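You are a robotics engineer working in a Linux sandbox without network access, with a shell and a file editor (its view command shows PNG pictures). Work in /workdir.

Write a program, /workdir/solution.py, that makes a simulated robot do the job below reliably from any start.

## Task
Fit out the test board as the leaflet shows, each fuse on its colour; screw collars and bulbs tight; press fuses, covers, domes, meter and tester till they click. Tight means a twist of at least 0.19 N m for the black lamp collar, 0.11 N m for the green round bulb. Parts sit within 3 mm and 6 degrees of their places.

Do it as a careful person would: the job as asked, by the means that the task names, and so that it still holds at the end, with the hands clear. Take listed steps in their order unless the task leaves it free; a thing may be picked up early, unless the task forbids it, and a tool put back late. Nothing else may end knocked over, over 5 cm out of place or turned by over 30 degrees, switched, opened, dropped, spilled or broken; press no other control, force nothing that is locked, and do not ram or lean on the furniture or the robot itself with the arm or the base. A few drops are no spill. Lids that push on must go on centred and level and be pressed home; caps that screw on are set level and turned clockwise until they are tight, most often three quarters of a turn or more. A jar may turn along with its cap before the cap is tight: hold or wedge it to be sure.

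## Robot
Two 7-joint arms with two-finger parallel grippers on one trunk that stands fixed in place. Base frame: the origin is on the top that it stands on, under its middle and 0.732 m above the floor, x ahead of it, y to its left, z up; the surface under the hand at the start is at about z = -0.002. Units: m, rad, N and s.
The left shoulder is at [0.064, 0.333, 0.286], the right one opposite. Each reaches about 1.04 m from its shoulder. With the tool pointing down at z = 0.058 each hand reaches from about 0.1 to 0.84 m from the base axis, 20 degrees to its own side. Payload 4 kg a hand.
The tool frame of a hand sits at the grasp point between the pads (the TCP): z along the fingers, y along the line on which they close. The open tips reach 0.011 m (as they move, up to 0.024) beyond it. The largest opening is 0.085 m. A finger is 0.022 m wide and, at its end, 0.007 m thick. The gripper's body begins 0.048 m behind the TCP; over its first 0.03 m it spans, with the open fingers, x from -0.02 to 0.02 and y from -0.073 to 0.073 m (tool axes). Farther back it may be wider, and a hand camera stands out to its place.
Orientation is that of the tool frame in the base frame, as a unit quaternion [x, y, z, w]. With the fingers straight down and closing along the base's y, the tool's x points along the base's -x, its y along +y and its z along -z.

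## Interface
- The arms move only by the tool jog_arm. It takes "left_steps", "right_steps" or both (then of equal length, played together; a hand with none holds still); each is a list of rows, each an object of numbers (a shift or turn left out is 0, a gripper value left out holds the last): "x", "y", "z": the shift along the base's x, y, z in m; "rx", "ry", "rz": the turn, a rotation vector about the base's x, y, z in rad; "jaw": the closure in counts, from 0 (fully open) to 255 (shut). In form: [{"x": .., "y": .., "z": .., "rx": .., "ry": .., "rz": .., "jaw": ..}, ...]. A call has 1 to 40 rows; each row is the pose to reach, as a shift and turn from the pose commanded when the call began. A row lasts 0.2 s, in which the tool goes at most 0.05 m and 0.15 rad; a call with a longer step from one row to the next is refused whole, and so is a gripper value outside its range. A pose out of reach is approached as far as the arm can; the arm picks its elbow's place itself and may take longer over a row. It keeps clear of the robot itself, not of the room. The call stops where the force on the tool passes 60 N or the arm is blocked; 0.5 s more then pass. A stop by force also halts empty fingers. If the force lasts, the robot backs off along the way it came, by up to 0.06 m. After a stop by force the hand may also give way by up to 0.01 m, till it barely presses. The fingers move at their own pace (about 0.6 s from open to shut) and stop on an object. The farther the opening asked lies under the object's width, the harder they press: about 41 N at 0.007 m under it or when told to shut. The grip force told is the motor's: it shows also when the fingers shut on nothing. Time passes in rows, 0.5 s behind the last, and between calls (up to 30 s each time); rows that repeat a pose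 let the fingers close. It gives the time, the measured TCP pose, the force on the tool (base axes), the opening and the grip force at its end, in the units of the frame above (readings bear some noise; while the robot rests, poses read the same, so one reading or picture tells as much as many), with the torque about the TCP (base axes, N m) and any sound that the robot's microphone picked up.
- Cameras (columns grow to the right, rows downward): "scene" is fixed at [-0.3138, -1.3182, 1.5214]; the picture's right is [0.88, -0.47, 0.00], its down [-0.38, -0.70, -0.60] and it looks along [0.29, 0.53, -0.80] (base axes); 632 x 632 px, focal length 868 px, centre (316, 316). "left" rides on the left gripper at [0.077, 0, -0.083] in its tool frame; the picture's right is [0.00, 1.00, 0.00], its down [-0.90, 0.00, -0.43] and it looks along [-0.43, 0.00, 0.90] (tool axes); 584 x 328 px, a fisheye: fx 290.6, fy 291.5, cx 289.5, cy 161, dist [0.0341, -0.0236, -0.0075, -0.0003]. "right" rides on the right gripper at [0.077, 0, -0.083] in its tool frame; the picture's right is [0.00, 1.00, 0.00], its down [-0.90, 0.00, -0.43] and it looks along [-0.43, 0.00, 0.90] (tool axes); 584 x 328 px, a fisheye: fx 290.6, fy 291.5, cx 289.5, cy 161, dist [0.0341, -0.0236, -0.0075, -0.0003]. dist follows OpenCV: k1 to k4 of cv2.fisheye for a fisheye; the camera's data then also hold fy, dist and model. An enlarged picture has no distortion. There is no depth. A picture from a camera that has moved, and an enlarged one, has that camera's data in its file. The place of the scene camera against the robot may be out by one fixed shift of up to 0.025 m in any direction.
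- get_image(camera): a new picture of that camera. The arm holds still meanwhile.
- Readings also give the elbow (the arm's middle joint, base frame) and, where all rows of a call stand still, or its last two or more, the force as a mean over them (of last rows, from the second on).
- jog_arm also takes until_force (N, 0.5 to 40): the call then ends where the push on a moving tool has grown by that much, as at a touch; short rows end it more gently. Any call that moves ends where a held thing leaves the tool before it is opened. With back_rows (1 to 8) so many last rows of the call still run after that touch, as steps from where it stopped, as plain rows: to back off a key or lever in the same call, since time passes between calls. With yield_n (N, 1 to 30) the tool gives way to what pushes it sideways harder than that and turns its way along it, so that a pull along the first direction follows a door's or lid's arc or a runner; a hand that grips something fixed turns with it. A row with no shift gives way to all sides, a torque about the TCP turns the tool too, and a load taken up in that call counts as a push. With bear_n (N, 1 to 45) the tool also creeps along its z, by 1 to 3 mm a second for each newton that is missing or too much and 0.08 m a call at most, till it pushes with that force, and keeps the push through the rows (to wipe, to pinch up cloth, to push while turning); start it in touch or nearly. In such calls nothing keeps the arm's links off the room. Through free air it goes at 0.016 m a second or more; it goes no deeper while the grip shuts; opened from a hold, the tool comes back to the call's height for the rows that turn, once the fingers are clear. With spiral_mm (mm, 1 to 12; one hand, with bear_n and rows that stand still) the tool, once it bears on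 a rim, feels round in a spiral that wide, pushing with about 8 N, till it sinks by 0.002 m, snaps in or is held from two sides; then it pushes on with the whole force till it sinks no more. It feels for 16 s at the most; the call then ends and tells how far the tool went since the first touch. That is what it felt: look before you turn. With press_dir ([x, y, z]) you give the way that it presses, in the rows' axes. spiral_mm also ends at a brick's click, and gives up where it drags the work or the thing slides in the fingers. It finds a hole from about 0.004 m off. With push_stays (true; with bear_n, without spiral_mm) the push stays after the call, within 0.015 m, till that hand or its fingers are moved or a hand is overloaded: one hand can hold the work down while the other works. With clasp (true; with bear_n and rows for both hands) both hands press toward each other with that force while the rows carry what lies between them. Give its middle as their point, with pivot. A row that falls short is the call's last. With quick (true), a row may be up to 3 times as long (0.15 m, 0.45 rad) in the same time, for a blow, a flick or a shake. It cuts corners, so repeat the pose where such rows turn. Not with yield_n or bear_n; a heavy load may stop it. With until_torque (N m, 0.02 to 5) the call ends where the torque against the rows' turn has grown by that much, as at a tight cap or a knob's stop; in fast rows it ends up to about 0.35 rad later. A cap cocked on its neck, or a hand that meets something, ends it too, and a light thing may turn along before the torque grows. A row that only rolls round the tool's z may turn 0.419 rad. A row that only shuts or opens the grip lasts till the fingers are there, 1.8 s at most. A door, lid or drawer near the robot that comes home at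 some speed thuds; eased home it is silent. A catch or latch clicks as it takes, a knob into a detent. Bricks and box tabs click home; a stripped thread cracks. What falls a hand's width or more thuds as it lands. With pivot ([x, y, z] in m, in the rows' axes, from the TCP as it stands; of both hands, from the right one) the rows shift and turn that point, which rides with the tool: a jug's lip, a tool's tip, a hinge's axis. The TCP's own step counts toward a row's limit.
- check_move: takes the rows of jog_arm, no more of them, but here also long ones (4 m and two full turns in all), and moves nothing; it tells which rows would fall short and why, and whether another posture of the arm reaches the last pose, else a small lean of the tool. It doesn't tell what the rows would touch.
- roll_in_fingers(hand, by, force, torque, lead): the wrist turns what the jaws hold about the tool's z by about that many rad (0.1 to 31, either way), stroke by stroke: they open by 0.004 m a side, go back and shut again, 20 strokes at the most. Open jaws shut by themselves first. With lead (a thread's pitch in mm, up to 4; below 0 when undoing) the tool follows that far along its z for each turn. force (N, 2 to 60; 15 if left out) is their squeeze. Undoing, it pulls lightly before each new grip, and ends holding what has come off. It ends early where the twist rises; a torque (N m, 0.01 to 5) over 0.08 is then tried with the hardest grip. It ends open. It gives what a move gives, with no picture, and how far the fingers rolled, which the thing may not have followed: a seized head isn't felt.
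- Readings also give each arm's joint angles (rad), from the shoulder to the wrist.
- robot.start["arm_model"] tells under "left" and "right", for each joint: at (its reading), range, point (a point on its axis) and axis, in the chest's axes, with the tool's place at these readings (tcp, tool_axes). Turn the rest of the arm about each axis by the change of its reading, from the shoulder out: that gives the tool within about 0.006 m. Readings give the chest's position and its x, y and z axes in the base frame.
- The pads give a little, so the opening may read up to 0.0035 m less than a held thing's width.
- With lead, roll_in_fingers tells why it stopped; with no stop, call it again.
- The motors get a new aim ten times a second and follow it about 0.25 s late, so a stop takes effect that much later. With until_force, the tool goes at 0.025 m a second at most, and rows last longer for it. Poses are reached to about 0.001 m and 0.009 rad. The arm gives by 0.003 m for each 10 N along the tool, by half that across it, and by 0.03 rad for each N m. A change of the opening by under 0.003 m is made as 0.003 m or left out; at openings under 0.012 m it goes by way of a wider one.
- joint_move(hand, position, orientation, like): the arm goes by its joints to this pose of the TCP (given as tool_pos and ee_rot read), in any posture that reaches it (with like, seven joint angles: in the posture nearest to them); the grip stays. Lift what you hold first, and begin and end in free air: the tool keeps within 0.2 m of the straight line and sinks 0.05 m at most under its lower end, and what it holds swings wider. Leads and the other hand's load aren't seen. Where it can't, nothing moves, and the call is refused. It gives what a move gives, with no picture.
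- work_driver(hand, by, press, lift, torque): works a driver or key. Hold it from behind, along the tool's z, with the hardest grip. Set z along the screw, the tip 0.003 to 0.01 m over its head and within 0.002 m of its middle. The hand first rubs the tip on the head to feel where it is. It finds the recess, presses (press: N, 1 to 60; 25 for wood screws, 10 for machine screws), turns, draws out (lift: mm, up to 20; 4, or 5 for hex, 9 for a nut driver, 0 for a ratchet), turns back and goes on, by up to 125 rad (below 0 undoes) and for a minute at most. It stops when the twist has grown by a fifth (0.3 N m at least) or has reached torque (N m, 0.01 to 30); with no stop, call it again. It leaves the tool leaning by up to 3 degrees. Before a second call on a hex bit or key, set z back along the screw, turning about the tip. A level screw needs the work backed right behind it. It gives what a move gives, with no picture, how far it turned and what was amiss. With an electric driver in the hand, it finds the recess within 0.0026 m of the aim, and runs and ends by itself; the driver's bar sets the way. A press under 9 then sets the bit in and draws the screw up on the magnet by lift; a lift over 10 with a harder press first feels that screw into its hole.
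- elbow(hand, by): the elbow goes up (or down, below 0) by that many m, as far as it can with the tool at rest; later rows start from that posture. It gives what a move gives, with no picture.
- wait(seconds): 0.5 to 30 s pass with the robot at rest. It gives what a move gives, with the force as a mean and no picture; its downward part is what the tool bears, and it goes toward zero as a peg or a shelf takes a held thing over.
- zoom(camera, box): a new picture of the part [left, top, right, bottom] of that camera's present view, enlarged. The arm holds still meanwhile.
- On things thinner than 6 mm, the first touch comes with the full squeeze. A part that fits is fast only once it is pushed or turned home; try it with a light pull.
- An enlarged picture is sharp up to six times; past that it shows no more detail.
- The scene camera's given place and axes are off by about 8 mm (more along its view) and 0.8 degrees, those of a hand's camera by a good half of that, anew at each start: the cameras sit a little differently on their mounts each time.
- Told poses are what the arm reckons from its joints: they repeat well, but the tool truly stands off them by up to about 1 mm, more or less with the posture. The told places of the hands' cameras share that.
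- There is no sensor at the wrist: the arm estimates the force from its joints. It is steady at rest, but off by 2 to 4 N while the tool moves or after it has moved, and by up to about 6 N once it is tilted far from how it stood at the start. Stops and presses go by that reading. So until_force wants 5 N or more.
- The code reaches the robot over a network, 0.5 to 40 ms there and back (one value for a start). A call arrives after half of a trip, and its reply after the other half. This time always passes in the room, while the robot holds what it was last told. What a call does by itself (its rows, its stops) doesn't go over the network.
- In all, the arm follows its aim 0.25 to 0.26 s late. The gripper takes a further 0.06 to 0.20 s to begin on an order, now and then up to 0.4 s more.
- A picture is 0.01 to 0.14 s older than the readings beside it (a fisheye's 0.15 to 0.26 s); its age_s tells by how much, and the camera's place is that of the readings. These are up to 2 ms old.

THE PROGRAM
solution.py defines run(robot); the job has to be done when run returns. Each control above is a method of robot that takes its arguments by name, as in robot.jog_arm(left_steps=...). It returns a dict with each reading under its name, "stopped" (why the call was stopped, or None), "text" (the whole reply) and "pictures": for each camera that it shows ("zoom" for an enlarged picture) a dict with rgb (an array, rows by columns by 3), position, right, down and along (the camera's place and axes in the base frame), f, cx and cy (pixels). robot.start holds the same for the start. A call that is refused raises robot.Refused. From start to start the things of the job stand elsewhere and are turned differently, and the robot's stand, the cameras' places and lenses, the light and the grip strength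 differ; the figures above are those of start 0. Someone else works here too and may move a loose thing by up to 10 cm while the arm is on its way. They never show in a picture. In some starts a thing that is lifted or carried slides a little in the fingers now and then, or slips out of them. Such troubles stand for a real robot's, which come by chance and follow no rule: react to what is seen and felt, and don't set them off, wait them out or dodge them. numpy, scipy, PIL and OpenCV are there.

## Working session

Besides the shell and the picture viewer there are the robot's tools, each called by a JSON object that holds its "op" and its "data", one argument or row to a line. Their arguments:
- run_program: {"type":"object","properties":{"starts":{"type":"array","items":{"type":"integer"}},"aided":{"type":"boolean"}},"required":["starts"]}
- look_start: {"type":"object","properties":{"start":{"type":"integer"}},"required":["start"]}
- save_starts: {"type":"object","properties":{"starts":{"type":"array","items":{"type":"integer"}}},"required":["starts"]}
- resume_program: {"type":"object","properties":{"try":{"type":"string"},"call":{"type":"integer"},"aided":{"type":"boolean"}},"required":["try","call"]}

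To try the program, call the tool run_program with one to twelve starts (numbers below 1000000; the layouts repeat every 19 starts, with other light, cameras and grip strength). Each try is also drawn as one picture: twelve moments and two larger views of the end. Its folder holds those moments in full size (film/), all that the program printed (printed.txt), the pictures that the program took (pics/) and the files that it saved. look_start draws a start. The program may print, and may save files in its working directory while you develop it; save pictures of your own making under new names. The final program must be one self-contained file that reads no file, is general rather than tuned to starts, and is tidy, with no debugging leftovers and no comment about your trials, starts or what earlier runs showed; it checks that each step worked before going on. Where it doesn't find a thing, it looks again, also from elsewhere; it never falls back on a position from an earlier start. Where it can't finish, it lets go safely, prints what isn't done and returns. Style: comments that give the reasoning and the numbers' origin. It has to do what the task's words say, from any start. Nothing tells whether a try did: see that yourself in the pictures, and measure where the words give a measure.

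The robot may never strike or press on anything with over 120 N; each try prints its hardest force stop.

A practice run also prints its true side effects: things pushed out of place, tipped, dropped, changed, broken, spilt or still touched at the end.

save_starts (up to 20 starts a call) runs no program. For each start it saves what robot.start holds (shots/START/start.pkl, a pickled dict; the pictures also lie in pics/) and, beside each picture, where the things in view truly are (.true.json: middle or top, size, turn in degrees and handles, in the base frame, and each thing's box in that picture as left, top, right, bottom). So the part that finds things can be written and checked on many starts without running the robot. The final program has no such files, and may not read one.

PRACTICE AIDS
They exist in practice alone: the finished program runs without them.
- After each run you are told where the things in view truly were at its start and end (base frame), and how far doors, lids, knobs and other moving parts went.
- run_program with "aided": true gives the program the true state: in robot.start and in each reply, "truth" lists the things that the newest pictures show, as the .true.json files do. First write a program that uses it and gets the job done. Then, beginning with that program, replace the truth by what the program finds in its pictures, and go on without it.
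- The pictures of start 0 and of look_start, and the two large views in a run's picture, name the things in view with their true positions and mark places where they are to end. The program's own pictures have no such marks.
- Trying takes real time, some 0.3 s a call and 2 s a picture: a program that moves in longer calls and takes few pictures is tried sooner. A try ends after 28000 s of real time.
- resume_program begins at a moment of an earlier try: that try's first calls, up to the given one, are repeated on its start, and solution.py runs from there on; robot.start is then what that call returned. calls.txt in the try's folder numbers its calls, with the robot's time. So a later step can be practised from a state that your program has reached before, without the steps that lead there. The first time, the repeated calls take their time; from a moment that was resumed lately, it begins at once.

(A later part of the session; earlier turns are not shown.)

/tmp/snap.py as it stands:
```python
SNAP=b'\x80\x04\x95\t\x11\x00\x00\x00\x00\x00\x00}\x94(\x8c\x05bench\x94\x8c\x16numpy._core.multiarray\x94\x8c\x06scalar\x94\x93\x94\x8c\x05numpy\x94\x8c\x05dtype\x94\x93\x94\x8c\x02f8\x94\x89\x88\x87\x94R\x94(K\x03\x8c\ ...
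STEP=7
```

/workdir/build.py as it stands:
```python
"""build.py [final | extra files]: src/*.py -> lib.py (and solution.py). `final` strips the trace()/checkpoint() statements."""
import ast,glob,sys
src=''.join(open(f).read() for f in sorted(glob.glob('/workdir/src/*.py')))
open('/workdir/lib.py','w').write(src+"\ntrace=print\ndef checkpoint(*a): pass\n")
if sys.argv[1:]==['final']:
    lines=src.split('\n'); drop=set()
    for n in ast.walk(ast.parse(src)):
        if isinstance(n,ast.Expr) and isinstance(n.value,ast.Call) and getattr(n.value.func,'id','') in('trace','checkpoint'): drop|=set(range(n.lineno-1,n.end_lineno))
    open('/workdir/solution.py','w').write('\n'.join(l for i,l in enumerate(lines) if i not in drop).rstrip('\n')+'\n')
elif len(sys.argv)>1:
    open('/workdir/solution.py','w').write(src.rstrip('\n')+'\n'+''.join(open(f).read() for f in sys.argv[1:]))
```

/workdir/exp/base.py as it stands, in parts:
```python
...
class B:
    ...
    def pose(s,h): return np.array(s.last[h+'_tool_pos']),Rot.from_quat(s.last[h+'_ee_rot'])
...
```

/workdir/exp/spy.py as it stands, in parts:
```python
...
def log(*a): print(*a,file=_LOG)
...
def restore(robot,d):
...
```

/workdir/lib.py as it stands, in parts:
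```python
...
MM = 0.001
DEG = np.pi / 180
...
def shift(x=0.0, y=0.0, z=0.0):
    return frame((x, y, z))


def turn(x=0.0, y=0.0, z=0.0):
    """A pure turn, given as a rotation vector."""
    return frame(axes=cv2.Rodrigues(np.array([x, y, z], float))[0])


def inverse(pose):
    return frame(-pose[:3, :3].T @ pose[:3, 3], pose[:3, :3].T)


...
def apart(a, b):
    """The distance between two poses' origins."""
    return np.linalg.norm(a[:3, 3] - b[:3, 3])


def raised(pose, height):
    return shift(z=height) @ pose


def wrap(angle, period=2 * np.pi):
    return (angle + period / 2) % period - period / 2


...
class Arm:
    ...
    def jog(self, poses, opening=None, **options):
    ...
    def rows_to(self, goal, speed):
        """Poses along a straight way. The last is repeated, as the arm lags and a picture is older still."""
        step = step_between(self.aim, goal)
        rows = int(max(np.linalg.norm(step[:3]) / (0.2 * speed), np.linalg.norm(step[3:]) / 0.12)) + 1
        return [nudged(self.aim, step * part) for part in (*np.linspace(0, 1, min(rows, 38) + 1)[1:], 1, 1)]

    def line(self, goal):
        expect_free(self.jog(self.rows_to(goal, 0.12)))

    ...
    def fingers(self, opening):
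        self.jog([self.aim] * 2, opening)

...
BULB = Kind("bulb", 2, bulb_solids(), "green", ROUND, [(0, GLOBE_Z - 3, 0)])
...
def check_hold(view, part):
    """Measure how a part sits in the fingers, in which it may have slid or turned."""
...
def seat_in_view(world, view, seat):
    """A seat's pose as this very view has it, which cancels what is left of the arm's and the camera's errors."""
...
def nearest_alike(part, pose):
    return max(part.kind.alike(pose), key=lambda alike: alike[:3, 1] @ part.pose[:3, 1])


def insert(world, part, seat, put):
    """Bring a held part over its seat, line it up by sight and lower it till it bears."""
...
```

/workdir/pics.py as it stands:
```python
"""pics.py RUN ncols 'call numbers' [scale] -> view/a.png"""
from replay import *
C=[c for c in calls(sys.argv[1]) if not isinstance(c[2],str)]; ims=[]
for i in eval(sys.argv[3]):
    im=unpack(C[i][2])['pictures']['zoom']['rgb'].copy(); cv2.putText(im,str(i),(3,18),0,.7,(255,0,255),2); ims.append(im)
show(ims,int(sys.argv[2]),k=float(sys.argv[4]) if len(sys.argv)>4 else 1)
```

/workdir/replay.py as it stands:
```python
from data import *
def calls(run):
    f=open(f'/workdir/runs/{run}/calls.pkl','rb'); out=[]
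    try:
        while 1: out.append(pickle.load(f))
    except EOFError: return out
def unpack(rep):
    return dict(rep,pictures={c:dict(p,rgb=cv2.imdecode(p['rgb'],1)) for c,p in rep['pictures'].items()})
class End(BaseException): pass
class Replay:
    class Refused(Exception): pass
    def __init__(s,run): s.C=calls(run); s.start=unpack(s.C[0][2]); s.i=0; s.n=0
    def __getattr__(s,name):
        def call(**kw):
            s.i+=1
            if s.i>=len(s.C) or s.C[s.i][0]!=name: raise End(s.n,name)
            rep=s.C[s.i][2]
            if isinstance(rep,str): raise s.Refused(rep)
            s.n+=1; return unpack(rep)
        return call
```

```bash
cd /workdir && cat exp/mk.py exp/twist1.py exp/spy.py; grep -n "def bulb_solids" -A12 src/15_things.py; grep -n "def holder_solids" -A10 src/15_things.py; grep -n "def collar_solids" -A8 src/15_things.py; grep -n GLOBE_Z src/15_things.py; grep -n "^def " src/00_head.py
```

```text
"""mk.py RUN N FILE [code]: dev solution that runs FILE's _run with SNAP = that checkpoint"""
import sys,pickle,os
S=pickle.load(open(f'/workdir/runs/{sys.argv[1]}/snap.pkl','rb'))[int(sys.argv[2])]
open('/tmp/snap.py','w').write('\nSNAP=%r\n%s\n'%(pickle.dumps(S),'\n'.join(sys.argv[4:])))
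os.system('cd /workdir; python3 build.py exp/spy.py /tmp/snap.py '+sys.argv[3])


def _run(robot):
    world,steps=restore(robot,_pickle.loads(SNAP))
    for seat,top in zip(steps[STEP],(0.6,3.0)):
        seat.part.pose=raised(world.board.pose@seat.pose,-THREAD)
        arm=get_over(world,seat); arm.lower(raised(arm.aim,-THREAD))
        def T(): r=arm.robot.r.wait(seconds=1); return r[arm.hand+'_ft_torque'][2],r
        def sweep(angles,top):
            home=arm.aim; out=[]; t0=T()[0]
            for a in angles:
                r=arm.jog([home@turn(z=a)]*2); t,_=T(); out.append('%.0f/%.0f:%.2f%s'%(a*1e3,step_between(home,arm.pose)[5]*1e3,t,r.get('heard') or ''))
                if abs(t-t0)>top or r.get('heard'): break
            print(arm.hand,'w %.1f t0 %.2f'%(arm.opening*1e3,t0),' '.join(out))
        sweep([-.1,-.2,-.3,-.28,-.26,-.24],9)
        arm.fingers(0.0)
        sweep(np.r_[np.arange(.005,.05,.005),np.arange(.05,.3,.025),np.arange(.3,1.5,.1)],top)
        arm.fingers(.06); arm.line(raised(arm.aim,HOVER))


import pickle as _pickle, time as _time, traceback as _tb
_LOG=open('log.txt','w',buffering=1)
np.set_printoptions(precision=2,suppress=True,linewidth=200)
def log(*a): print(*a,file=_LOG)
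trace=log
def snapshot(world,steps):
    sh=[BOARD,RACK,LEAFLET,WALL,OTHER_WORK]
    return dict(bench=world.bench,mount=[a.mount_error for a in world.arms],lens=[{k:a.lens[k] for k in('f','cx','cy')} for a in world.arms],fix=[(sh.index(b.shape),b.pose) for b in world.fixtures[1:]],
      parts=[(KINDS.index(p.kind),p.pose,p.askew,p.fitted) for p in world.parts],done=[[s.done for s in st] for st in steps])
def restore(robot,d):
    world=World(robot); steps=world.steps; sh=[BOARD,RACK,LEAFLET,WALL,OTHER_WORK]
    world.fixtures[1:]=[Body(sh[i],p) for i,p in d['fix']]; world.board=world.fixtures[1]; world.bench=d['bench']
    for a,m,l in zip(world.arms,d['mount'],d['lens']): a.mount_error=m; a.lens=dict(a.lens,**l)
    for k,p,a,f in d['parts']: world.parts.append(Part(KINDS[k],p,a)); world.parts[-1].fitted=f
    for st,D in zip(steps,d['done']):
        for s,x in zip(st,D):
            s.done=x; s.arm=world.arms[1]; s.part=next((p for p in world.parts if p.fitted and p.kind is s.kind and apart(p.pose,world.board.pose@s.pose)<.035),None)
    return world,steps
_SNAP={}
_STEPS=[]
class Overtime(BaseException): pass
_T0=_time.time()
def checkpoint(world):
    steps=world.steps
    n=world.arms[0].robot.n; _SNAP[n]=snapshot(world,steps); _pickle.dump(_SNAP,open('snap.pkl','wb')); log('CHECKPOINT',n,'cpu %.0f real %.0f'%(_time.process_time(),_time.time()-_T0))
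class Spy:
    def __init__(s,r):
        s.r,s.start,s.Refused=r,r.start,r.Refused; s.f=open('calls.pkl','wb'); s.n=0; s.truth={}
        if 'left' not in s.start['pictures']: s.start=dict(s.start,pictures={h:dict(rgb=np.zeros((328,584,3),np.uint8),f=290.6,cx=289.5,cy=161) for h in HANDS})
        s.keep('start',{},s.start)
    def keep(s,name,kw,rep):
        if isinstance(rep,dict):
            for t in rep.get('truth',[]) or []: s.truth[(t['name'],tuple(np.round(t['centre'][:2],2)))]=t
            rep=dict(rep); rep['pictures']={c:dict(p,rgb=cv2.imencode('.jpg',p['rgb'],[cv2.IMWRITE_JPEG_QUALITY,97,cv2.IMWRITE_JPEG_SAMPLING_FACTOR,cv2.IMWRITE_JPEG_SAMPLING_FACTOR_444])[1]) for c,p in (rep.get('pictures') or {}).items()}
        _pickle.dump((name,kw,rep),s.f); s.f.flush()
    def __getattr__(s,name):
        def call(**kw):
            if _time.time()-_T0>3600 or s.n>900: raise Overtime
            try: rep=getattr(s.r,name)(**kw)
            except s.Refused as e:
                log('  #',name,'REFUSED',str(e)[:300]); s.keep(name,kw,str(e)); raise
            s.n+=1; s.keep(name,kw,rep)
            h=kw.get('hand') or kw.get('camera') or ('left' if 'left_steps' in kw else 'right')
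            o={k:v for k,v in kw.items() if k not in('left_steps','right_steps','hand','camera','position','orientation','like','box')}
            if name=='zoom': log('  #%d zoom'%s.n,h[0]); return rep
            if name=='jog_arm': r=kw[h+'_steps']; o['rows']=len(r); o['dz']=round(r[-1]['z']*1e3,1)
            extra=[l for l in rep['text'].split('\n') if l.strip() and not l.startswith(('left_','right_','chest','t:','truth','left joints','right joints','stops so far'))]; extra=[l.split('; the commanded')[0].replace('the force on the tool changed by as much as was asked','touch') for l in extra]; o.pop('press_dir',0)
            if h+'_tool_pos' in rep: log('  #%d %.1f'%(s.n,rep['t']),name,h[0],o,np.array(rep[h+'_tool_pos'])*1e3,'F',rep[h+'_ft_force'],'Tz',rep[h+'_ft_torque'][2],'w %.1f'%(rep[h+'_grip_width']*1e3),rep[h+'_grip_force'],' | '.join(extra)[:500])
            else: log('  #%d'%s.n,name,h[0],' | '.join(extra)[:500])
            return rep
        return call
_run=run
def run(robot):
    t=_time.process_time()
    try: _run(Spy(robot))
    except (Exception,Overtime): log(_tb.format_exc()); print('CRASH')
    log('cpu %.0f real %.0f'%(_time.process_time()-t,_time.time()-_T0))
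89:def bulb_solids():
90-    globe = [(GLOBE_R * np.cos(a), GLOBE_Z + GLOBE_R * np.sin(a)) for a in np.linspace(-25, 88, 14) * DEG]
91-    return [(lathe([(4, 0), (12.3, 6), (12.3, 25.5)]), "any"),
92-            (lathe([(13, 25.5), globe[0]]), "white"), (lathe(globe), "green")]
93-
94-
95-RACK_TOP, RACK_HOLES = 26.0, (0.0, 68.0)
96-
97-
98-def rack_solids():
99-    return [(block(span(0, 200), span(0, 66), (0, RACK_TOP)), "any"),
100-            (block(span(-68, 34), span(0, 32), (RACK_TOP, RACK_TOP)), "any")] + [
101-        (lathe([(14.2, RACK_TOP)], x), "any") for x in RACK_HOLES]
76:def holder_solids():
77-    return [(lathe([(20, 0), (20, 4)]), "white"), (lathe([(17.25, 3), (17.25, 28.6)]), "white"),
78-            (lathe([(13.7, 28.6)]), "any"), (lathe([(17.25, 29.9)]), "any")]
79-
80-
81-def collar_solids():
82-    return [(lathe([(28.5, 0), (28.5, 12), (22, 15.5)]), "dark"),
83-            (lathe([(22, 15.5), (22, 29)]), "dark"), (lathe([(18, 29)]), "any")]
84-
85-
86-GLOBE_Z, GLOBE_R = 52.5, 22.5
81:def collar_solids():
82-    return [(lathe([(28.5, 0), (28.5, 12), (22, 15.5)]), "dark"),
83-            (lathe([(22, 15.5), (22, 29)]), "dark"), (lathe([(18, 29)]), "any")]
84-
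85-
86-GLOBE_Z, GLOBE_R = 52.5, 22.5
87-
88-
89-def bulb_solids():
86:GLOBE_Z, GLOBE_R = 52.5, 22.5
90:    globe = [(GLOBE_R * np.cos(a), GLOBE_Z + GLOBE_R * np.sin(a)) for a in np.linspace(-25, 88, 14) * DEG]
26:def unit(v):
31:def frame(position=(0, 0, 0), axes=np.eye(3)):
37:def shift(x=0.0, y=0.0, z=0.0):
41:def turn(x=0.0, y=0.0, z=0.0):
46:def inverse(pose):
50:def carry(pose, points):
55:def nudged(pose, step):
60:def step_between(a, b):
66:def heading(pose):
70:def angle_between(a, b):
74:def apart(a, b):
79:def raised(pose, height):
83:def wrap(angle, period=2 * np.pi):
```

```bash
cd /workdir && sed -n '459,464p' runs/021_start139/calls.txt | cut -c1-150
cat > exp/catch1.py <<'EOF'


def _run(robot):
    world,steps=restore(robot,_pickle.loads(SNAP))
    arm=world.arms[1]; seat=steps[8][SEAT]
    part=min((p for p in world.parts if p.kind is BULB),key=lambda p:apart(p.pose,arm.pose))
    part.arm,part.hold=arm,BULB.holds[0]; part.in_hand=inverse(part.hold.pose); part.pose=arm.pose@part.in_hand
    goal=nearest_alike(part,world.board.pose@seat.pose)
    arm.line(raised(goal@part.hold.pose,.07))
    arm.line(raised(goal@part.hold.pose,.04))
    view=world.view(arm,goal[:3,3],.1); check_hold(view,part)
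    goal=nearest_alike(part,seat_in_view(world,view,seat))
    def F(r): return np.array(r['right_ft_force'])
    for dx,dy,tx,ty,speed in TRIALS:
        # tilt about the holder's mouth
        tool=goal@shift(dx*MM,dy*MM,12*MM)@turn(x=tx*DEG,y=ty*DEG)@shift(z=-12*MM)@inverse(part.in_hand)
        try: arm.line(raised(tool,31*MM))
        except Setback as e: print('  line',str(e)[:90]); arm.fingers(0); arm.line(raised(tool,31*MM))
        r=arm.jog(arm.rows_to(raised(tool,-2*MM),speed*MM),until_force=8)
        z=(arm.pose-tool)[2,3]*1e3; out='%s -> z %.1f %s F %s %s'%((dx,dy,tx,ty,speed),z,'touch' if r['stopped'] else '-',F(r),r.get('heard') or '')
        if z<10:
            home=arm.aim
            r=arm.jog([home@turn(z=-a) for a in (.12,.24,.36,.48,.48,.48)],until_torque=.4); out+=' | back %s Tz %.2f'%(bool(r['stopped']),r['right_ft_torque'][2])
            r=arm.jog(arm.rows_to(raised(arm.aim,.03),.025),until_force=10); out+=' | up z %.1f %s F %s'%((arm.pose-tool)[2,3]*1e3,'touch' if r['stopped'] else '-',F(r))
        print(out); log(out)
EOF
python3 exp/mk.py 021_start139 459 exp/catch1.py "SEAT=0" "TRIALS=[(0,0,0,0,25),(0,0,0,0,25),(1,0,0,0,25),(-1,0,0,0,25),(0,1,0,0,25),(0,-1,0,0,25),(2,0,0,0,25),(-2,0,0,0,25),(0,2,0,0,25),(0,-2,0,0,25),(0,0,2,0,25),(0,0,-2,0,25),(0,0,0,2,25),(0,0,0,-2,25),(0,0,4,0,25),(0,0,-4,0,25),(0,0,0,4,25),(0,0,0,-4,25),(0,0,0,0,25),(0,0,7,0,25),(0,0,-7,0,25),(0,0,0,0,25)]"
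```

```text
459 1008.0 s jog_arm
460 1008.9 s jog_arm
461 1010.4 s jog_arm
462 1011.6 s joint_move
463 1011.6 s zoom
464 1013.0 s jog_arm
```

{"op": "resume_program", "data": {
  "try": "021_start139",
  "call": 461
}}

```text
start 139: the program ran to its end; ended at 1021 s after 10 calls; force stops 3, the hardest at 65 N; side effects: board bulb is still touched; picture: runs/022_start139/film.png
truly, at the start (base frame, m): porcelain tumbler switch middle [0.187, -0.142, 0.011], turned 68.0 degrees; porcelain lamp holder middle [0.606, -0.533, 0.006], turned 11.0 degrees; porcelain tumbler switch middle [0.248, 0.017, 0.011], turned -60.0 degrees; porcelain lamp holder middle [0.562, -0.634, 0.006], turned 120.0 degrees; red cartridge fuse middle [0.062, -0.08, 0.001], turned 109.0 degrees; yellow cartridge fuse middle [0.408, 0.217, 0.001], turned 4.0 degrees; blue cartridge fuse middle [0.463, 0.033, 0.001], turned 103.0 degrees; porcelain fuse cover middle [0.636, 0.11, 0.006], turned 79.0 degrees; porcelain fuse cover middle [0.284, 0.127, 0.006], turned 168.0 degrees; porcelain fuse cover middle [0.237, 0.259, 0.006], turned -74.0 degrees; brown switch dome middle [0.515, 0.229, 0.003], turned -88.0 degrees; brown switch dome middle [0.166, -0.496, 0.003], turned 153.0 degrees; square volt meter middle [0.513, 0.119, 0.007], turned 123.0 degrees; orange socket tester middle [0.257, -0.651, 0.012], turned 102.0 degrees; black lamp collar middle [0.388, -0.666, 0.005], turned 104.0 degrees; black lamp collar middle [0.588, -0.44, 0.005], turned -145.0 degrees
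truly, at the end (base frame, m): porcelain tumbler switch middle [0.336, -0.355, 0.035], turned 100.0 degrees; porcelain lamp holder middle [0.426, -0.254, 0.03], turned 38.0 degrees; porcelain tumbler switch middle [0.322, -0.27, 0.035], turned -81.0 degrees; porcelain lamp holder middle [0.439, -0.338, 0.03], turned 136.0 degrees; yellow cartridge fuse middle [0.3, -0.128, 0.027], turned -81.0 degrees; blue cartridge fuse middle [0.309, -0.186, 0.027], turned 99.0 degrees; porcelain fuse cover middle [0.29, -0.071, 0.03], turned 99.0 degrees; porcelain fuse cover middle [0.299, -0.128, 0.03], turned -81.0 degrees; porcelain fuse cover middle [0.308, -0.186, 0.03], turned -81.0 degrees; brown switch dome middle [0.322, -0.27, 0.027], turned -122.0 degrees; brown switch dome middle [0.336, -0.355, 0.027], turned -154.0 degrees; square volt meter middle [0.395, -0.069, 0.025], turned -81.0 degrees; orange socket tester middle [0.409, -0.153, 0.034], turned -81.0 degrees; black lamp collar middle [0.425, -0.254, 0.029], turned 158.0 degrees; black lamp collar middle [0.439, -0.339, 0.029], turned -135.0 degrees; green round bulb middle [0.425, -0.254, 0.063], turned -142.0 degrees
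(0, 0, 0, 0, 25) -> z 4.8 touch F [0.8 2.5 0.7]  | back True Tz -0.13 | up z 4.8 touch F [0.9 3.5 1.1]
  line a move was cut short: stopped in row 4 (right hand): the force on the tool passed its limi
CRASH
```

```bash
cd /workdir && cut -c1-260 runs/022_start139/log.txt | head -30; python3 - <<'EOF'
from replay import *
for run,ids in (('021_start139',[427,428,429,437,448,458,459,460,461]),('022_start139',range(3,11))):
    C=[c for c in calls(run) if not isinstance(c[2],str)]
    for i in ids:
        r=C[i][2]
        if 'right_tool_pos' in r: print(i,C[i][0],r['right_tool_pos'],np.round(Rotation.from_quat(r['right_ee_rot']).as_euler('ZYX',degrees=True),1),r['right_ft_force'],r['right_ft_torque'],r['right_joint angles'][6],r.get('heard'))
EOF
```

```text
  #1 1011.5 jog_arm r {'rows': 3, 'dz': -7.9} [ 424.7 -253.2  152.3] F [-1.3, -1.6, 0.1] Tz -0.05 w 44.0 39.5 
  #2 1012.9 jog_arm r {'rows': 4, 'dz': -30.0} [ 424.3 -253.   122.1] F [-0.9, 1.9, -0.4] Tz 0.06 w 44.0 39.9 
  #3 zoom r
  in hand 0.93 [-0.36  0.2   0.64  2.88 -4.97  0.1 ]
  board 0.77 [0.97 0.33 1.31]
  #4 1014.2 jog_arm r {'rows': 3, 'dz': -8.3} [ 424.8 -253.1  114.1] F [0.1, 1.6, -0.6] Tz 0.0 w 44.0 39.4 
  #5 1016.1 jog_arm r {'until_force': 8, 'rows': 9, 'dz': -33.0} [ 424.2 -253.8   88.3] F [0.8, 2.5, 0.7] Tz 0.1 w 44.0 39.9 stopped in row 7 (right hand): touch
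  #6 1017.0 jog_arm r {'until_torque': 0.4, 'rows': 6, 'dz': 0.0} [ 425.5 -253.7   88.3] F [0.6, 2.9, -2.0] Tz -0.13 w 44.4 39.4 stopped in row 2 (right hand): the torque grew by the amount asked
  #7 1018.0 jog_arm r {'until_force': 10, 'rows': 8, 'dz': 30.0} [ 425.5 -253.7   88.3] F [0.9, 3.5, 1.1] Tz 0.06 w 44.4 39.8 stopped in row 2 (right hand): touch
(0, 0, 0, 0, 25) -> z 4.8 touch F [0.8 2.5 0.7]  | back True Tz -0.13 | up z 4.8 touch F [0.9 3.5 1.1]
  #8 1019.3 jog_arm r {'rows': 4, 'dz': 26.2} [ 425.3 -253.9   89.7] F [0.1, 0.3, -4.3] Tz -0.17 w 44.4 39.6 stopped in row 4 (right hand): the force on the tool passed its limit at 61 N (the readings are from after the stop)
  #9 1020.2 jog_arm r {'rows': 2, 'dz': 0.0} [ 425.3 -253.9   89.7] F [-0.2, 0.4, -4.6] Tz -0.16 w 44.4 40.2 
  #10 1021.4 jog_arm r {'rows': 4, 'dz': 24.8} [ 425.1 -253.9   90.2] F [-2.3, -0.2, -3.7] Tz -0.06 w 44.4 39.4 stopped in row 4 (right hand): the force on the tool passed its limit at 61 N (the readings are from after the stop)
Traceback (most recent call last):
  File "solution.py", line 1860, in _run
    try: arm.line(raised(tool,31*MM))
         ~~~~~~~~^^^^^^^^^^^^^^^^^^^^
  File "solution.py", line 730, in line
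    expect_free(self.jog(self.rows_to(goal, 0.12)))
    ~~~~~~~~~~~^^^^^^^^^^^^^^^^^^^^^^^^^^^^^^^^^^^^
  File "solution.py", line 666, in expect_free
    raise Setback(f"a move was cut short: {reply['stopped']}")
<run_path>.Setback: a move was cut short: stopped in row 4 (right hand): the force on the tool passed its limit at 61 N (the readings are from after the stop); the commanded pose is now the measured one

During handling of the above exception, another exception occurred:

Traceback (most recent call last):
  File "solution.py", line 1837, in run
    try: _run(Spy(robot))
         ~~~~^^^^^^^^^^^^
428 jog_arm [0.4197, -0.2581, 0.0833] [ 54.7 -26.8 179.9] [-3.4, -1.8, 1.5] [0.44, -0.33, 0.1] 2.419 None
429 jog_arm [0.4197, -0.2581, 0.0832] [ 54.7 -26.8 179.9] [-1.3, -1.7, -0.1] [0.31, -0.16, 0.13] 2.421 None
437 roll_in_fingers [0.426, -0.2539, 0.0892] [149.1   0.2 179.8] [-1.9, 0.5, -1.8] [-0.05, -0.19, -0.08] -3.033 None
448 roll_in_fingers [0.4249, -0.2532, 0.0927] [ 64.2   0.  179.5] [-1.0, 1.4, -0.8] [-0.09, -0.12, 0.05] 0.642 None
458 jog_arm [0.425, -0.2539, 0.0895] [  11.     1.4 -178.2] [1.6, 0.1, -1.4] [-0.26, 0.0, -0.06] 0.033 None
459 jog_arm [0.4243, -0.2542, 0.0885] [  11.1    2.  -178. ] [-2.0, 1.0, -5.7] [-0.16, -0.23, 0.11] 0.037 None
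460 jog_arm [0.4248, -0.2539, 0.0904] [  11.     1.7 -178.2] [-2.6, 2.8, -0.2] [-0.28, -0.46, -0.03] 0.031 None
461 jog_arm [0.425, -0.2539, 0.1606] [  11.2    1.6 -178.2] [-3.7, 0.3, -3.1] [0.02, -0.54, -0.14] 0.026 None
4 jog_arm [0.4248, -0.2531, 0.1141] [   9.6    0.6 -179.8] [0.1, 1.6, -0.6] [-0.17, -0.11, 0.0] -0.042 None
5 jog_arm [0.4242, -0.2538, 0.0883] [   9.5    0.8 -179.6] [0.8, 2.5, 0.7] [-0.24, 0.22, 0.1] -0.037 None
6 jog_arm [0.4255, -0.2537, 0.0883] [  14.     0.3 -179.7] [0.6, 2.9, -2.0] [-0.25, -0.24, -0.13] 0.021 None
7 jog_arm [0.4255, -0.2537, 0.0883] [  14.1    0.4 -179.7] [0.9, 3.5, 1.1] [-0.64, -0.17, 0.06] 0.021 None
8 jog_arm [0.4253, -0.2539, 0.0897] [   9.6    1.1 -179.8] [0.1, 0.3, -4.3] [-0.07, -0.29, -0.17] -0.042 None
9 jog_arm [0.4253, -0.2539, 0.0897] [   9.6    1.1 -179.8] [-0.2, 0.4, -4.6] [-0.08, -0.24, -0.16] -0.04 None
10 jog_arm [0.4251, -0.2539, 0.0902] [   9.8    0.5 -180. ] [-2.3, -0.2, -3.7] [0.08, -0.39, -0.06] -0.044 None
```

```bash
cd /workdir && python3 pics.py 021_start143 4 "[564,574,576,583,585,590,595,602]" 0.55 2>&1 | tail -1
```

```text
KeyError: 'zoom'
```

View /workdir/view/a.png

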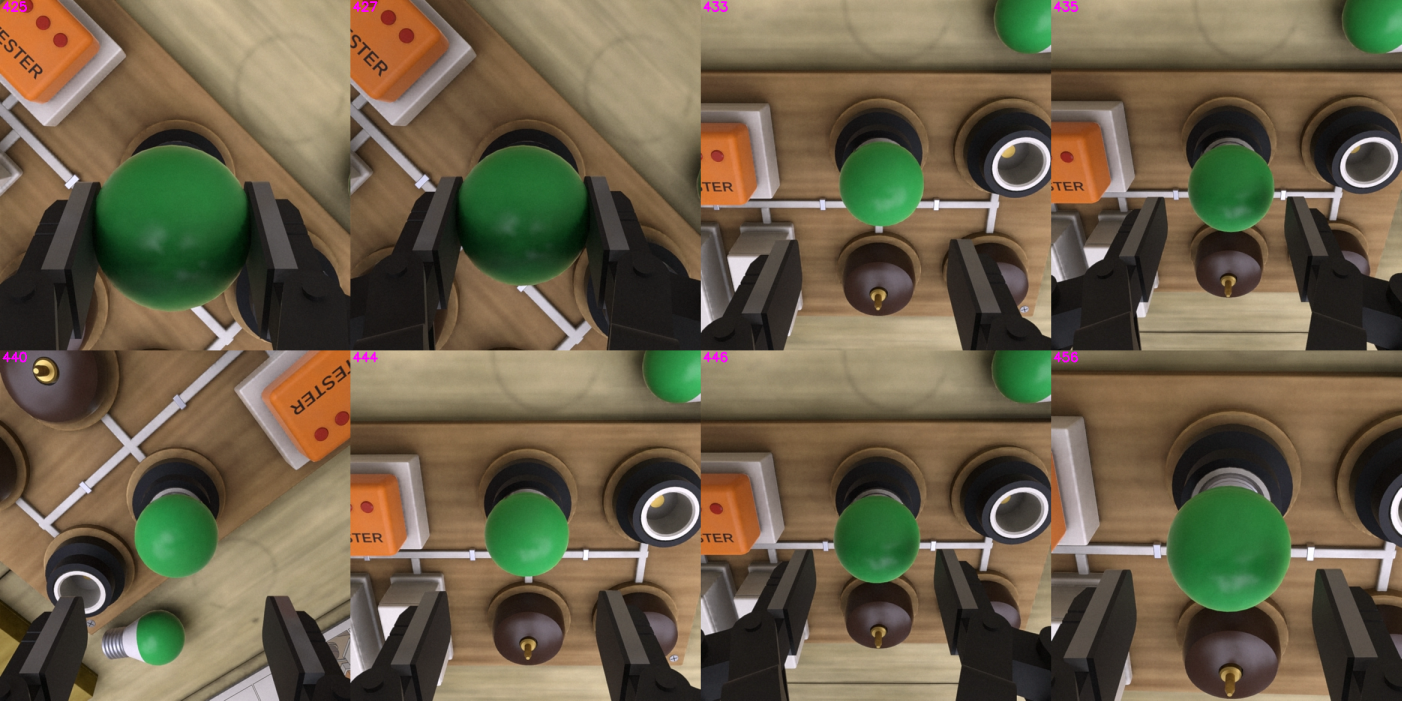

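```bash
cd /workdir && sed -i "s/^for i in eval(sys.argv\[3\]):/for i in [i for i in eval(sys.argv[3]) if C[i][0]=='zoom']:/" pics.py && python3 pics.py 021_start143 4 "[564,574,576,583,585,590,595,602,603]" 0.55 2>&1 | tail -1
```

```text
(no output)
```

View /workdir/view/a.png

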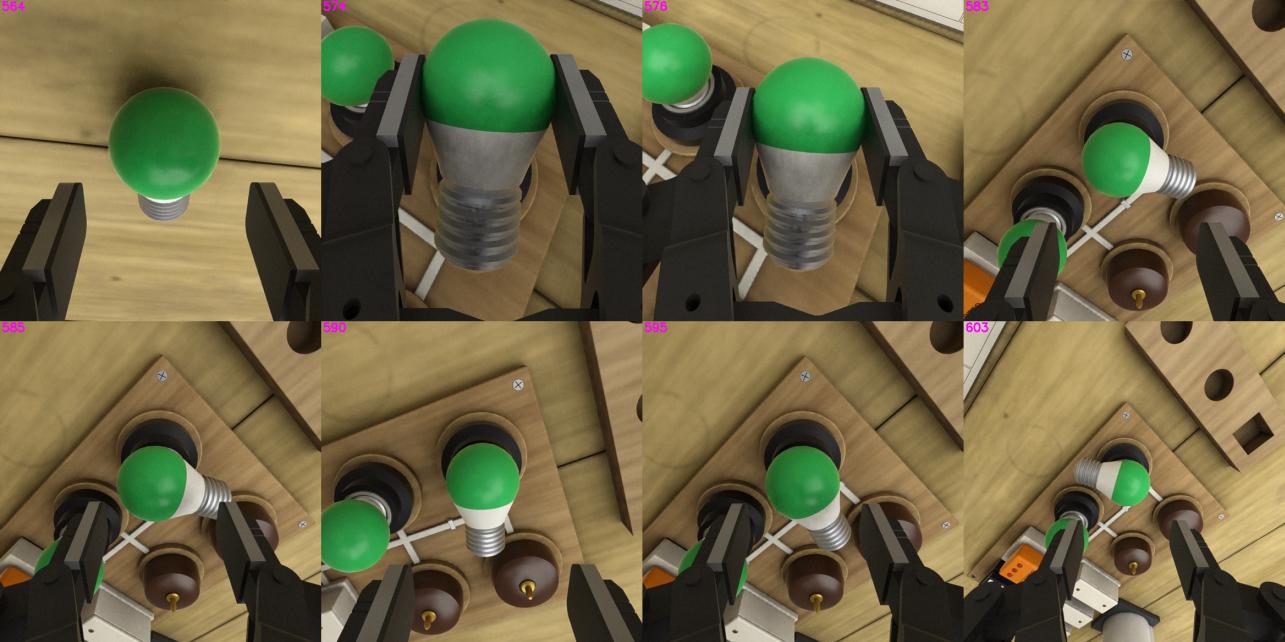

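```bash
cd /workdir && cat src/60_moves.py src/50_world.py
```

```text
# ----------------------------------------------------------------------------
# Getting about
# ----------------------------------------------------------------------------

OVERVIEW = 0.55  # from this height one picture takes in half of the work area


def draw_in(arm):
    """Bring a hand up and toward its shoulder, as it may start close to the wall or the leaflet."""
    outward = unit((arm.pose[:3, 3] - SHOULDER[arm.hand]) * (1, 1, 0))
    arm.line(frame(SHOULDER[arm.hand] + 0.33 * outward + 0.12 * UP, arm.pose[:3, :3]))


def stages(hand, start, end):
    """Postures that cut a swing into legs which joint_move takes as they are, by half its limits."""
    path = np.array([arm_frames(hand, joints)[2][:3, 3] for joints in np.linspace(start, end, 9)])
    bulge = np.linalg.norm(path - np.linspace(path[0], path[-1], 9), axis=1).max()
    if bulge < 0.1 and path[:, 2].min() > path[[0, -1], 2].min() - 0.025:
        return [end]
    return stages(hand, start, (start + end) / 2) + stages(hand, (start + end) / 2, end)


def swing_to(world, arm, joints, pose):
    way = world.route(arm, joints)
    for via in sum((stages(arm.hand, *leg) for leg in zip(way, way[1:])), [])[:-1]:
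        arm.swing(via)
    arm.swing(joints, pose)


def park(world, arm):
    if not arm.parked:
        swing_to(world, arm, arm.park_joints, arm.park_pose)


def travel(world, arm, joints, pose):
    park(world, world.other(arm))
    swing_to(world, arm, joints, pose)


def go_look(world, arm, target, distance, lean=CAMERA_LEAN, swivel=0.0):
    """Aim a hand's camera at a point from about this distance, tool lean and turn about the vertical."""
    outward = np.arctan2(*(target - SHOULDER[arm.hand])[1::-1])
    options = []
    for more_lean, more_swivel, stretch in itertools.product(
            np.arange(-30, 76, 15) * DEG, np.arange(-180, 180, 30) * DEG, (1, 1.3, 1.7)):
        pose = pointing(outward + np.pi + swivel + more_swivel, lean + more_lean)
        pose[:3, 3] = target - carry(pose @ CAMERA, (0, 0, distance * stretch))
        joints, cost = posture(arm.hand, pose, arm.joints)
        if joints is not None:
            options.append((cost + 2 * abs(more_lean) + abs(more_swivel) + 2 * stretch, joints, pose))
    for _, joints, pose in sorted(options, key=lambda option: option[0]):
        eye, spot = carry(pose, CAMERA[:3, 3]), target[None] + 0.02 * UP
        hidden = any(body.hides(spot, eye)[0] for body in world.fixtures if body is not world.board)
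        if not hidden and world.way_room(arm, joints, joints) > 20 * MM:
            return travel(world, arm, joints, pose)
    raise Setback("no place to look from")


def look_at(world, target, distance, swivel):
    """Look down on a point with the arm that gets there more easily, and return that arm."""
    first, second = sorted(world.arms, key=lambda arm: np.linalg.norm(target - SHOULDER[arm.hand]) + 0.1 * arm.parked)
    with suppress(Setback):
        go_look(world, first, target, distance, swivel=swivel)
        return first
    go_look(world, second, target, distance, swivel=swivel)
    return second


# ----------------------------------------------------------------------------
# What is where, and how a hand can get at it
# ----------------------------------------------------------------------------

BOARD, RACK, LEAFLET = Shape(board_solids(), 2), Shape(rack_solids(), 2), Shape(leaflet_solids(), 6)
WALL, OTHER_WORK, PADS = Shape(wall_solids(), 12), Shape(other_work_solids(), 50), Shape(pad_solids(), 1)
HOVER = 0.07  # a lift that takes the tips, or a held part, over everything that lies on the bench
TALLEST = 0.05  # what lies on the bench is lower than this, and may have been moved
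CELL = 4 * MM
Reach = namedtuple("Reach", "cost arm hold part_pose joints")  # the joints are those at the hover height


class Part(Body):
    def __init__(self, kind, pose, askew=False):
        super().__init__(kind.shape, pose)
        self.kind, self.askew, self.fitted = kind, askew, False
        self.tries = Counter()  # per arm and per hold, so that what has failed is not just repeated
        self.arm = self.hold = self.in_hand = None  # who holds it, how, and its pose in that tool's frame


class World:
    def __init__(self, robot):
        self.arms = [Arm(robot, hand) for hand in HANDS]
        self.board = self.last_seen = None
        self.swivels = itertools.cycle((0, 0, 0, 1.5, -1.5, 0.7, -0.7))  # so that no search repeats an earlier one
        self.wall = Body(WALL, shift(0.52))  # till the real one is found, the hands stay this near
        self.bench = 0.0  # its height is within a centimetre of this till the board is found
        self.fixtures, self.parts = [Body(stand_shape(), np.eye(4)), self.wall], []
        self.steps = leaflet_steps(FUSES)

    def cells(self):
        """A grid over the work area: the bench's depth, and 0.6 m or so to each side of the board."""
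        x, y = np.meshgrid(np.arange(-0.4, 0.425, CELL), np.arange(-0.605, 0.66, CELL), indexing="ij")
        return carry(self.board.pose, np.dstack([x, y, 0 * x]))

    def covered(self, bodies):
        """Which cells lie under these bodies."""
        under = [body.hides(self.cells.reshape(-1, 3), body.middle + 10 * UP) for body in bodies]
        return np.any(under, 0).reshape(self.cells.shape[:2])

    def lacking(self):
        """The kinds of which fewer parts are known than the leaflet lists."""
        return [kind for kind in KINDS if sum(part.kind is kind for part in self.parts) < kind.count]

    def loose(self):
        return [part for part in self.parts if not part.fitted and not part.arm]

    def low_fixtures(self):
        """What a part may come to lie on."""
        return [body for body in self.fixtures if body.shape in (BOARD, RACK)]

    def has_place_for(self, part):
        """Whether a part can rest so: on a seat of its own, or sunk into nothing and, if askew, leaning on something."""
        points, doubt = carry(part.pose, part.shape.spot), 8 * MM
        return (points[:, 2].min() > self.bench - doubt and self.room(part.middle[None], doubt) > 2 * MM
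                and (not part.askew or self.room(points, doubt) < doubt)
                or any(apart(self.board.pose @ seat.pose, part.pose) < 2 * doubt
                       for step in self.steps for seat in step if seat.kind is part.kind and not seat.part))

    def other(self, arm):
        return self.arms[1 - self.arms.index(arm)]

    def load(self, *arms):
        """The part that one of these arms holds, if any."""
        return next((part for part in self.parts if part.arm in arms), None)

    def view(self, arm, target, radius):
        if load := self.load(arm):
            load.pose = arm.pose @ load.in_hand
        blockers = arm.bodies() + self.other(arm).bodies() + self.fixtures + self.parts
        return View(arm.picture(target, radius), arm.mount_error, blockers)

    def room(self, points, limit, but=None, more=()):
        """How near the points come to anything that stands on the bench, up to limit."""
        low, high = points.min(0) - limit, points.max(0) + limit
        for body in [*self.fixtures, *self.parts, *more]:
            middle = body.middle
            if body is not but and np.linalg.norm(np.clip(middle, low, high) - middle) < body.shape.radius:
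                limit = min(limit, body.distance(points, max(limit, 0)))
        return limit

    def cramp(self, tool, hold, part, spare=1 * MM):
        """A cost for how closely things stand round a hand that is open over a part; inf if it has no room."""
        fingers, rest = (carry(tool, points) for points in hand_points(round(hold.opening / MM)))
        if fingers[:, 2].min() < self.bench + spare or rest[:, 2].min() < self.bench + 6 * spare:
            return np.inf
        cost = 0.0
        for points, least, ample in ((fingers, 2 * spare - 1 * MM, 6 * MM), (rest, 6 * spare, 30 * MM)):
            room = self.room(points, ample, part)
            if room < least:
                return np.inf
            cost += 1.5 * (1 - room / ample)
        return cost

    def reach(self, arm, hold, part, place, most=np.inf):
        """The easiest way for an arm to have this hold on a part at a place; None if all cost more than most."""
        options, best = [], None
        for pose in part.kind.alike(place) if most > 0 else ():
            tool = pose @ hold.pose
            slant = 3 * np.arccos(np.clip(-tool[2, 2], -1, 1)) + 6 * abs(tool[2, 1])
            if slant < min(most, 5.5) and tool[2, 2] < -0.3:
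                joints, cost = posture(arm.hand, raised(tool, HOVER))
                if joints is not None:
                    options.append(Reach(cost + slant + 0.1 * abs(joints[6]), arm, hold, pose, joints))
        for option in sorted(options, key=lambda option: option.cost):
            if option.cost >= most:
                break
            tool = option.part_pose @ hold.pose
            joints, cost = posture(arm.hand, tool, option.joints)
            if joints is not None and np.abs(joints - option.joints)[4:].max() < 0.8:
                cost += option.cost + self.cramp(tool, hold, part)
                if cost < most and self.can_come_down(option, joints, part):
                    best, most = option._replace(cost=cost), cost - 0.2
        return best

    def can_come_down(self, reach, low_joints, part):
        """Whether hand and arm have room from the hover height down, with the other arm parked."""
        other, tool = self.other(reach.arm), reach.part_pose @ reach.hold.pose
        forearm = np.vstack([carry(links(reach.arm.hand, joints)[1].pose, LINKS[1].spot)
                             for joints in (reach.joints, low_joints)])
        both = np.vstack([forearm, carry(raised(tool, HOVER), hand_points(round(FULLY_OPEN / MM))[1])])
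        return (self.room(forearm, 15 * MM) >= 15 * MM
                and all(link.distance(both, 15 * MM) >= 15 * MM for link in links(other.hand, other.park_joints))
                and all(self.cramp(raised(tool, HOVER * k / 3), reach.hold, part) < np.inf for k in (1, 2, 3)))

    def way_room(self, arm, start, end):
        """The least room, up to 25 mm, that hand, forearm and load have between two postures."""
        load, others, room = self.load(arm), self.other(arm).bodies(), 25 * MM
        riding = np.vstack(hand_points(round(arm.opening / MM)))[::3]
        if load:
            riding = np.vstack([riding, carry(load.in_hand, load.shape.spot[::10])])
        steps = np.linspace(start, end, int(np.abs(end - start).max() / 0.05) + 2)
        for joints in np.vstack([steps[k::4] for k in range(4)]):  # a blocked way shows early in coarse steps
            elbow, wrist, tool = arm_frames(arm.hand, joints)
            points = np.vstack([carry(tool, riding), carry(wrist @ shift(z=-FOREARM), LINKS[1].spot)])
            room = min(self.room(points, room, load, others), points[:, 2].min() - self.bench - TALLEST)
            if room <= 0:
                break
        return room

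    def route(self, arm, goal):
        """A clear way to a posture, as the postures to pass: straight, or else higher, or else by detours."""
        start = arm.joints
        needed = max(0.7 * min(self.way_room(arm, q, q) for q in (start, goal)), 1 * MM)

        def above(joints, height):
            return posture(arm.hand, raised(arm_frames(arm.hand, joints)[2], height), joints)[0]

        def clear(*way):
            return all(q is not None for q in way) and all(self.way_room(arm, *leg) >= needed for leg in zip(way, way[1:]))

        vias = [[]] + [[above(q, height) for q in ends]
                       for height in (0.05, 0.12, 0.25) for ends in ([start], [goal], [start, goal])]
        for via in vias:
            if clear(start, *via, goal):
                return [start, *via, goal]
        # Grow ways from both ends in turn, by ever wilder steps, till two of them can be joined.
        chance, these, those = np.random.default_rng(0), [[goal]], [[start]]
        for wildness in np.linspace(0.2, 0.9, 1000):
            these, those = those, these
            way = these[int(len(these) * chance.random() ** 2)]
            via = way[-1] + chance.random() * (those[0][0] - way[-1]) + wildness * chance.normal(size=7)
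            via = np.clip(via, 0.15 - JOINT_LIMIT, JOINT_LIMIT - 0.15)
            if via[3] > 0.3 and clear(way[-1], via):  # the elbow stays bent
                these.append([*way, via])
                rest = min(those, key=lambda other: np.linalg.norm(other[-1] - via))
                if clear(via, rest[-1]):
                    return (these[-1] + rest[::-1])[::1 if way[0] is start else -1]
        raise Setback("no clear way there")
```

```bash
cd /workdir && sed -n '/^def fit/,$p' src/20_view.py; sed -n '/def colour_match/,/^$/p' src/20_view.py; python3 - <<'EOF'
from replay import *
np.set_printoptions(precision=2,suppress=True,linewidth=200)
C=calls('021_start143'); n=-1
for c in C:
    if not isinstance(c[2],str): n+=1
    if 567<=n<=573:
        if isinstance(c[2],str): print('REF',np.array(c[1]['like']),np.array(c[1]['position']))
        else: print(n,np.array(c[2]['right_joint angles']),c[2]['right_tool_pos'])
EOF
```

```text
def fit(shape, views, pose, doubt, reach, anchor=np.eye(4), guess=None):
    """Move a shape till its edges lie on the pictures' edges.

    The pose may differ from guess (the starting pose if left out) by about doubt: three shifts and three
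    turns in the frame anchor, which rides with the shape. reach (m) is how far off an edge may be at first.
    Returns the pose and the share of the edges in sight that were found.
    """
    guess = (pose if guess is None else guess) @ anchor
    stiffness = np.diag(1 / np.square(doubt))
    support = 0.0
    for width in np.geomspace(reach, min(reach, 0.6 * MM), 4):
        slopes, places, strengths, grain = [], [], [], []
        pivot = pose @ anchor
        for view in views:
            i, pixels, normals = view.edge_samples(shape, pose)
            if len(i) < 8:
                continue
            local = carry(inverse(anchor), shape.edge[i])
            scale = view.scale_at(carry(pivot, local.mean(0)))
            moved = [view.project(carry(nudged(pivot, 1e-5 * axis), local)) - pixels for axis in np.eye(6)]
            slopes.append(np.sum(np.array(moved) * normals, 2).T / (1e-5 * scale))
            place, strength = view.edge_peaks(pixels, normals, 1.5 * width * scale)
            places.append(place / scale)
            strengths.append(strength)
            grain.append(np.full((len(i), 1), 1 / scale))
        if not slopes:
            return pose, 0.0
        slopes, places, strengths, grain = map(np.vstack, (slopes, places, strengths, grain))
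        drift, step = step_between(guess, pivot), np.zeros(6)
        for blur in np.geomspace(0.7 * width, 0.35 * width, 10):
            # Each sample is drawn to the peaks near it; one with no peak nearby counts for little.
            blur = np.hypot(blur, 0.6 * grain)
            pull = strengths * np.exp(-0.5 * ((places - (slopes @ step)[:, None]) / blur) ** 2)
            total = pull.sum(1) + 1e-9
            weight = total / (total + 0.3) / blur[:, 0] ** 2 / 10  # neighbouring samples err together
            step = np.linalg.solve((slopes.T * weight) @ slopes + stiffness,
                                   (slopes.T * weight) @ ((pull * places).sum(1) / total) - stiffness @ drift)
        pose = nudged(pivot, step) @ inverse(anchor)
        miss = np.abs(places - (slopes @ step)[:, None])
        support = float(np.mean(np.max(strengths * (miss < np.hypot(0.5 * MM, 1.2 * grain)), 1)))
    return pose, support



def search(shape, views, guess, doubt, reach, enough, anchor=np.eye(4), tries=30):
    """Fit from starts scattered by doubt round the guess, till one finds this share of the edges."""
    scatter = np.random.default_rng(0).normal(size=(tries, 6)) * doubt * np.linspace(0, 1.5, tries)[:, None] ** 0.5
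    best = guess, 0.0
    for step in scatter:
        found = fit(shape, views, nudged(guess @ anchor, step) @ inverse(anchor), doubt, reach, anchor, guess)
        if found[1] > best[1]:
            best = max(found, fit(shape, views, found[0], doubt, reach, anchor, guess), key=lambda f: f[1])
        if best[1] > enough:
            break
    return best
    def colour_match(self, shape, pose, offsets=np.zeros((1, 2))):
        """The share of the shape's faces in sight that show their colour, with the shape moved by these pixels."""
        i = shape.spots_facing(carry(inverse(pose), self.pose[:3, 3]))
        i = i[(shape.colours[i] != "any") & (shape.facing[i] @ pose[2, :3] > 0.1)]  # steep faces mirror the bench
        i = i[::1 + len(i) // 150]
        i = i[self.sees(carry(pose, shape.spot[i]), Body(shape, pose))]
        pixels = self.project(carry(pose, shape.spot[i]))[:, None] + offsets
        columns, rows = np.clip(pixels.round().astype(int), 0, len(self.rgb) - 1).transpose(2, 0, 1)
        hits = np.zeros(len(offsets))
        for colour in set(shape.colours[i]):
            hits += self.tints[colour][rows, columns][shape.colours[i] == colour].sum(0)
        return hits / max(len(i), 1)

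567 [-1.46  0.57  0.01  1.88  0.36  0.74  1.22] [0.0323, -0.7569, 0.096]
REF [-1.59  0.61  0.    1.97  1.3  -0.31  0.41] [ 0.14 -0.92  0.13]
568 [-1.91  0.67 -0.45  1.96  0.67 -0.08  1.16] [0.1381, -0.9203, 0.1305]
REF [-1.72  0.64 -0.    2.05  2.23 -1.35 -0.39] [ 0.26 -0.61  0.2 ]
569 [-2.46  1.42 -1.57  2.    0.8   0.59  1.24] [0.281, -0.7397, 0.1869]
570 [-2.48  1.48 -1.62  2.02  0.49  0.93  1.19] [0.2596, -0.6126, 0.1991]
REF [-1.72  0.77 -0.    2.07  2.2  -1.27 -0.28] [ 0.26 -0.61  0.15]
571 [-2.2   1.23 -1.02  2.01  0.91  0.14  0.86] [0.2885, -0.7787, 0.0457]
572 [-2.33  1.46 -1.2   2.03  1.06  0.23  1.03] [0.3025, -0.7572, 0.0614]
573 [-2.48  1.58 -1.55  2.04  0.62  0.91  1.19] [0.2604, -0.6122, 0.1484]
```

```bash
cd /workdir && cat > exp/refs.py <<'EOF'
import sys; sys.path.insert(0,'/workdir')
from replay import *
import glob
np.set_printoptions(precision=2,suppress=True,linewidth=220)
for d in sorted(glob.glob('/workdir/runs/'+sys.argv[1])):
    run=d.split('/')[-1]; C=calls(run); n=-1; last=None
    for k,c in enumerate(C):
        if not isinstance(c[2],str):
            n+=1
            if 'right_joint angles' in c[2]: last=c[2]
        elif c[0]=='joint_move':
            h=c[1]['hand']; q0=np.array(last[h+'_joint angles']); q1=np.array(c[1]['like'])
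            j=k+1
            while j+1<len(C) and C[j+1][0]=='jog_arm' and len(C[j][1][h+'_steps'])==40: j+=1
            got=np.array(C[j][2][h+'_joint angles'])
            print(run[-3:],n,h[0],'w%.0f'%(last[h+'_grip_width']*1e3),q0,'d',q1-q0,'z %.0f %.0f'%(last[h+'_tool_pos'][2]*1e3,c[1]['position'][2]*1e3),'err %.2f'%np.abs(wrap(got-q1)).max(),c[2][:12])
EOF
python3 exp/refs.py '021_*'; python3 exp/refs.py '018_*' | head -20
```

```text
134 466 l w45 [ 0.93  0.71  0.18  1.16 -0.99  0.58  0.34] d [ 0.27  0.09 -0.07  0.24 -0.54 -0.94  0.16] z 336 237 err 0.19 it found no 
135 488 r w44 [ 0.55  0.71 -0.34  1.49  1.1   0.14  0.97] d [-0.16 -0.27 -0.2   0.17  0.32 -0.67 -0.52] z 245 464 err 0.52 it found no 
142 558 r w44 [-0.79  0.27 -0.07  1.95  0.26  0.39 -0.6 ] d [-0.04  0.08  0.2   0.24  1.24 -1.13  0.49] z 235 231 err 0.34 it found no 
142 606 r w44 [-0.63  0.43 -0.01  1.89  1.08 -0.    0.07] d [-0.12 -0.09  0.01  0.39  1.08 -1.35 -0.55] z 247 270 err 0.30 it found no 
143 521 r w45 [-1.57  0.78 -0.03  1.49  1.04 -0.01 -0.09] d [ 0.06 -0.05  0.03  0.23  0.8  -0.75 -0.23] z 184 148 err 0.26 it found no 
143 567 r w44 [-1.46  0.57  0.01  1.88  0.36  0.74  1.22] d [-0.13  0.03 -0.    0.09  0.93 -1.04 -0.8 ] z 96 131 err 0.75 it found no 
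143 568 r w44 [-1.91  0.67 -0.45  1.96  0.67 -0.08  1.16] d [ 0.19 -0.02  0.45  0.1   1.56 -1.27 -1.55] z 130 199 err 2.29 it found no 
143 570 r w44 [-2.48  1.48 -1.62  2.02  0.49  0.93  1.19] d [ 0.77 -0.71  1.62  0.04  1.71 -2.2  -1.47] z 199 149 err 2.18 it found no 
146 409 r w44 [-0.34  0.34  0.    2.28  1.03 -0.02  0.03] d [-0.15  0.03 -0.    0.09  0.91 -1.02 -0.48] z 142 205 err 0.23 it found no 
147 494 r w45 [ 0.38  0.27 -0.04  2.33  0.9   0.6   0.47] d [-0.64  0.11  0.04  0.07  0.97 -1.61 -0.89] z 145 200 err 1.63 it found no 
147 514 r w45 [-0.6   0.08 -0.24  2.38  1.75 -0.51 -0.35] d [ 0.07  0.34  0.1  -0.44 -0.79  0.86  0.33] z 239 192 err 0.17 it found no 
149 471 r w43 [-0.5   0.41  0.    2.32  1.92 -1.13 -0.45] d [ 0.06  0.13 -0.   -0.4  -0.9   1.2   0.39] z 226 161 err 0.35 it found no 
149 494 r w44 [-0.35  0.34  0.02  2.07  0.77  0.08 -0.29] d [-0.19 -0.02 -0.02  0.21  1.19 -1.33 -0.27] z 206 273 err 0.26 it found no 
149 526 r w44 [ 0.4   0.46  0.    1.71 -1.    0.24  0.44] d [ 0.85 -0.21 -0.    0.46 -1.05 -1.38  0.37] z 282 275 err 0.13 it found no 
151 536 l w45 [ 1.43  0.91  0.02  1.41  1.08  0.2  -1.67] d [-0.12  0.15 -0.02 -0.64 -0.43  1.1   3.18] z 101 161 err 0.41 it found no Traceback (most recent call last):
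  File "/workdir/exp/refs.py", line 15, in <module>
    got=np.array(C[j][2][h+'_joint angles'])
                 ~~~~~~~^^^^^^^^^^^^^^^^^^^
TypeError: string indices must be integers, not 'str'
```

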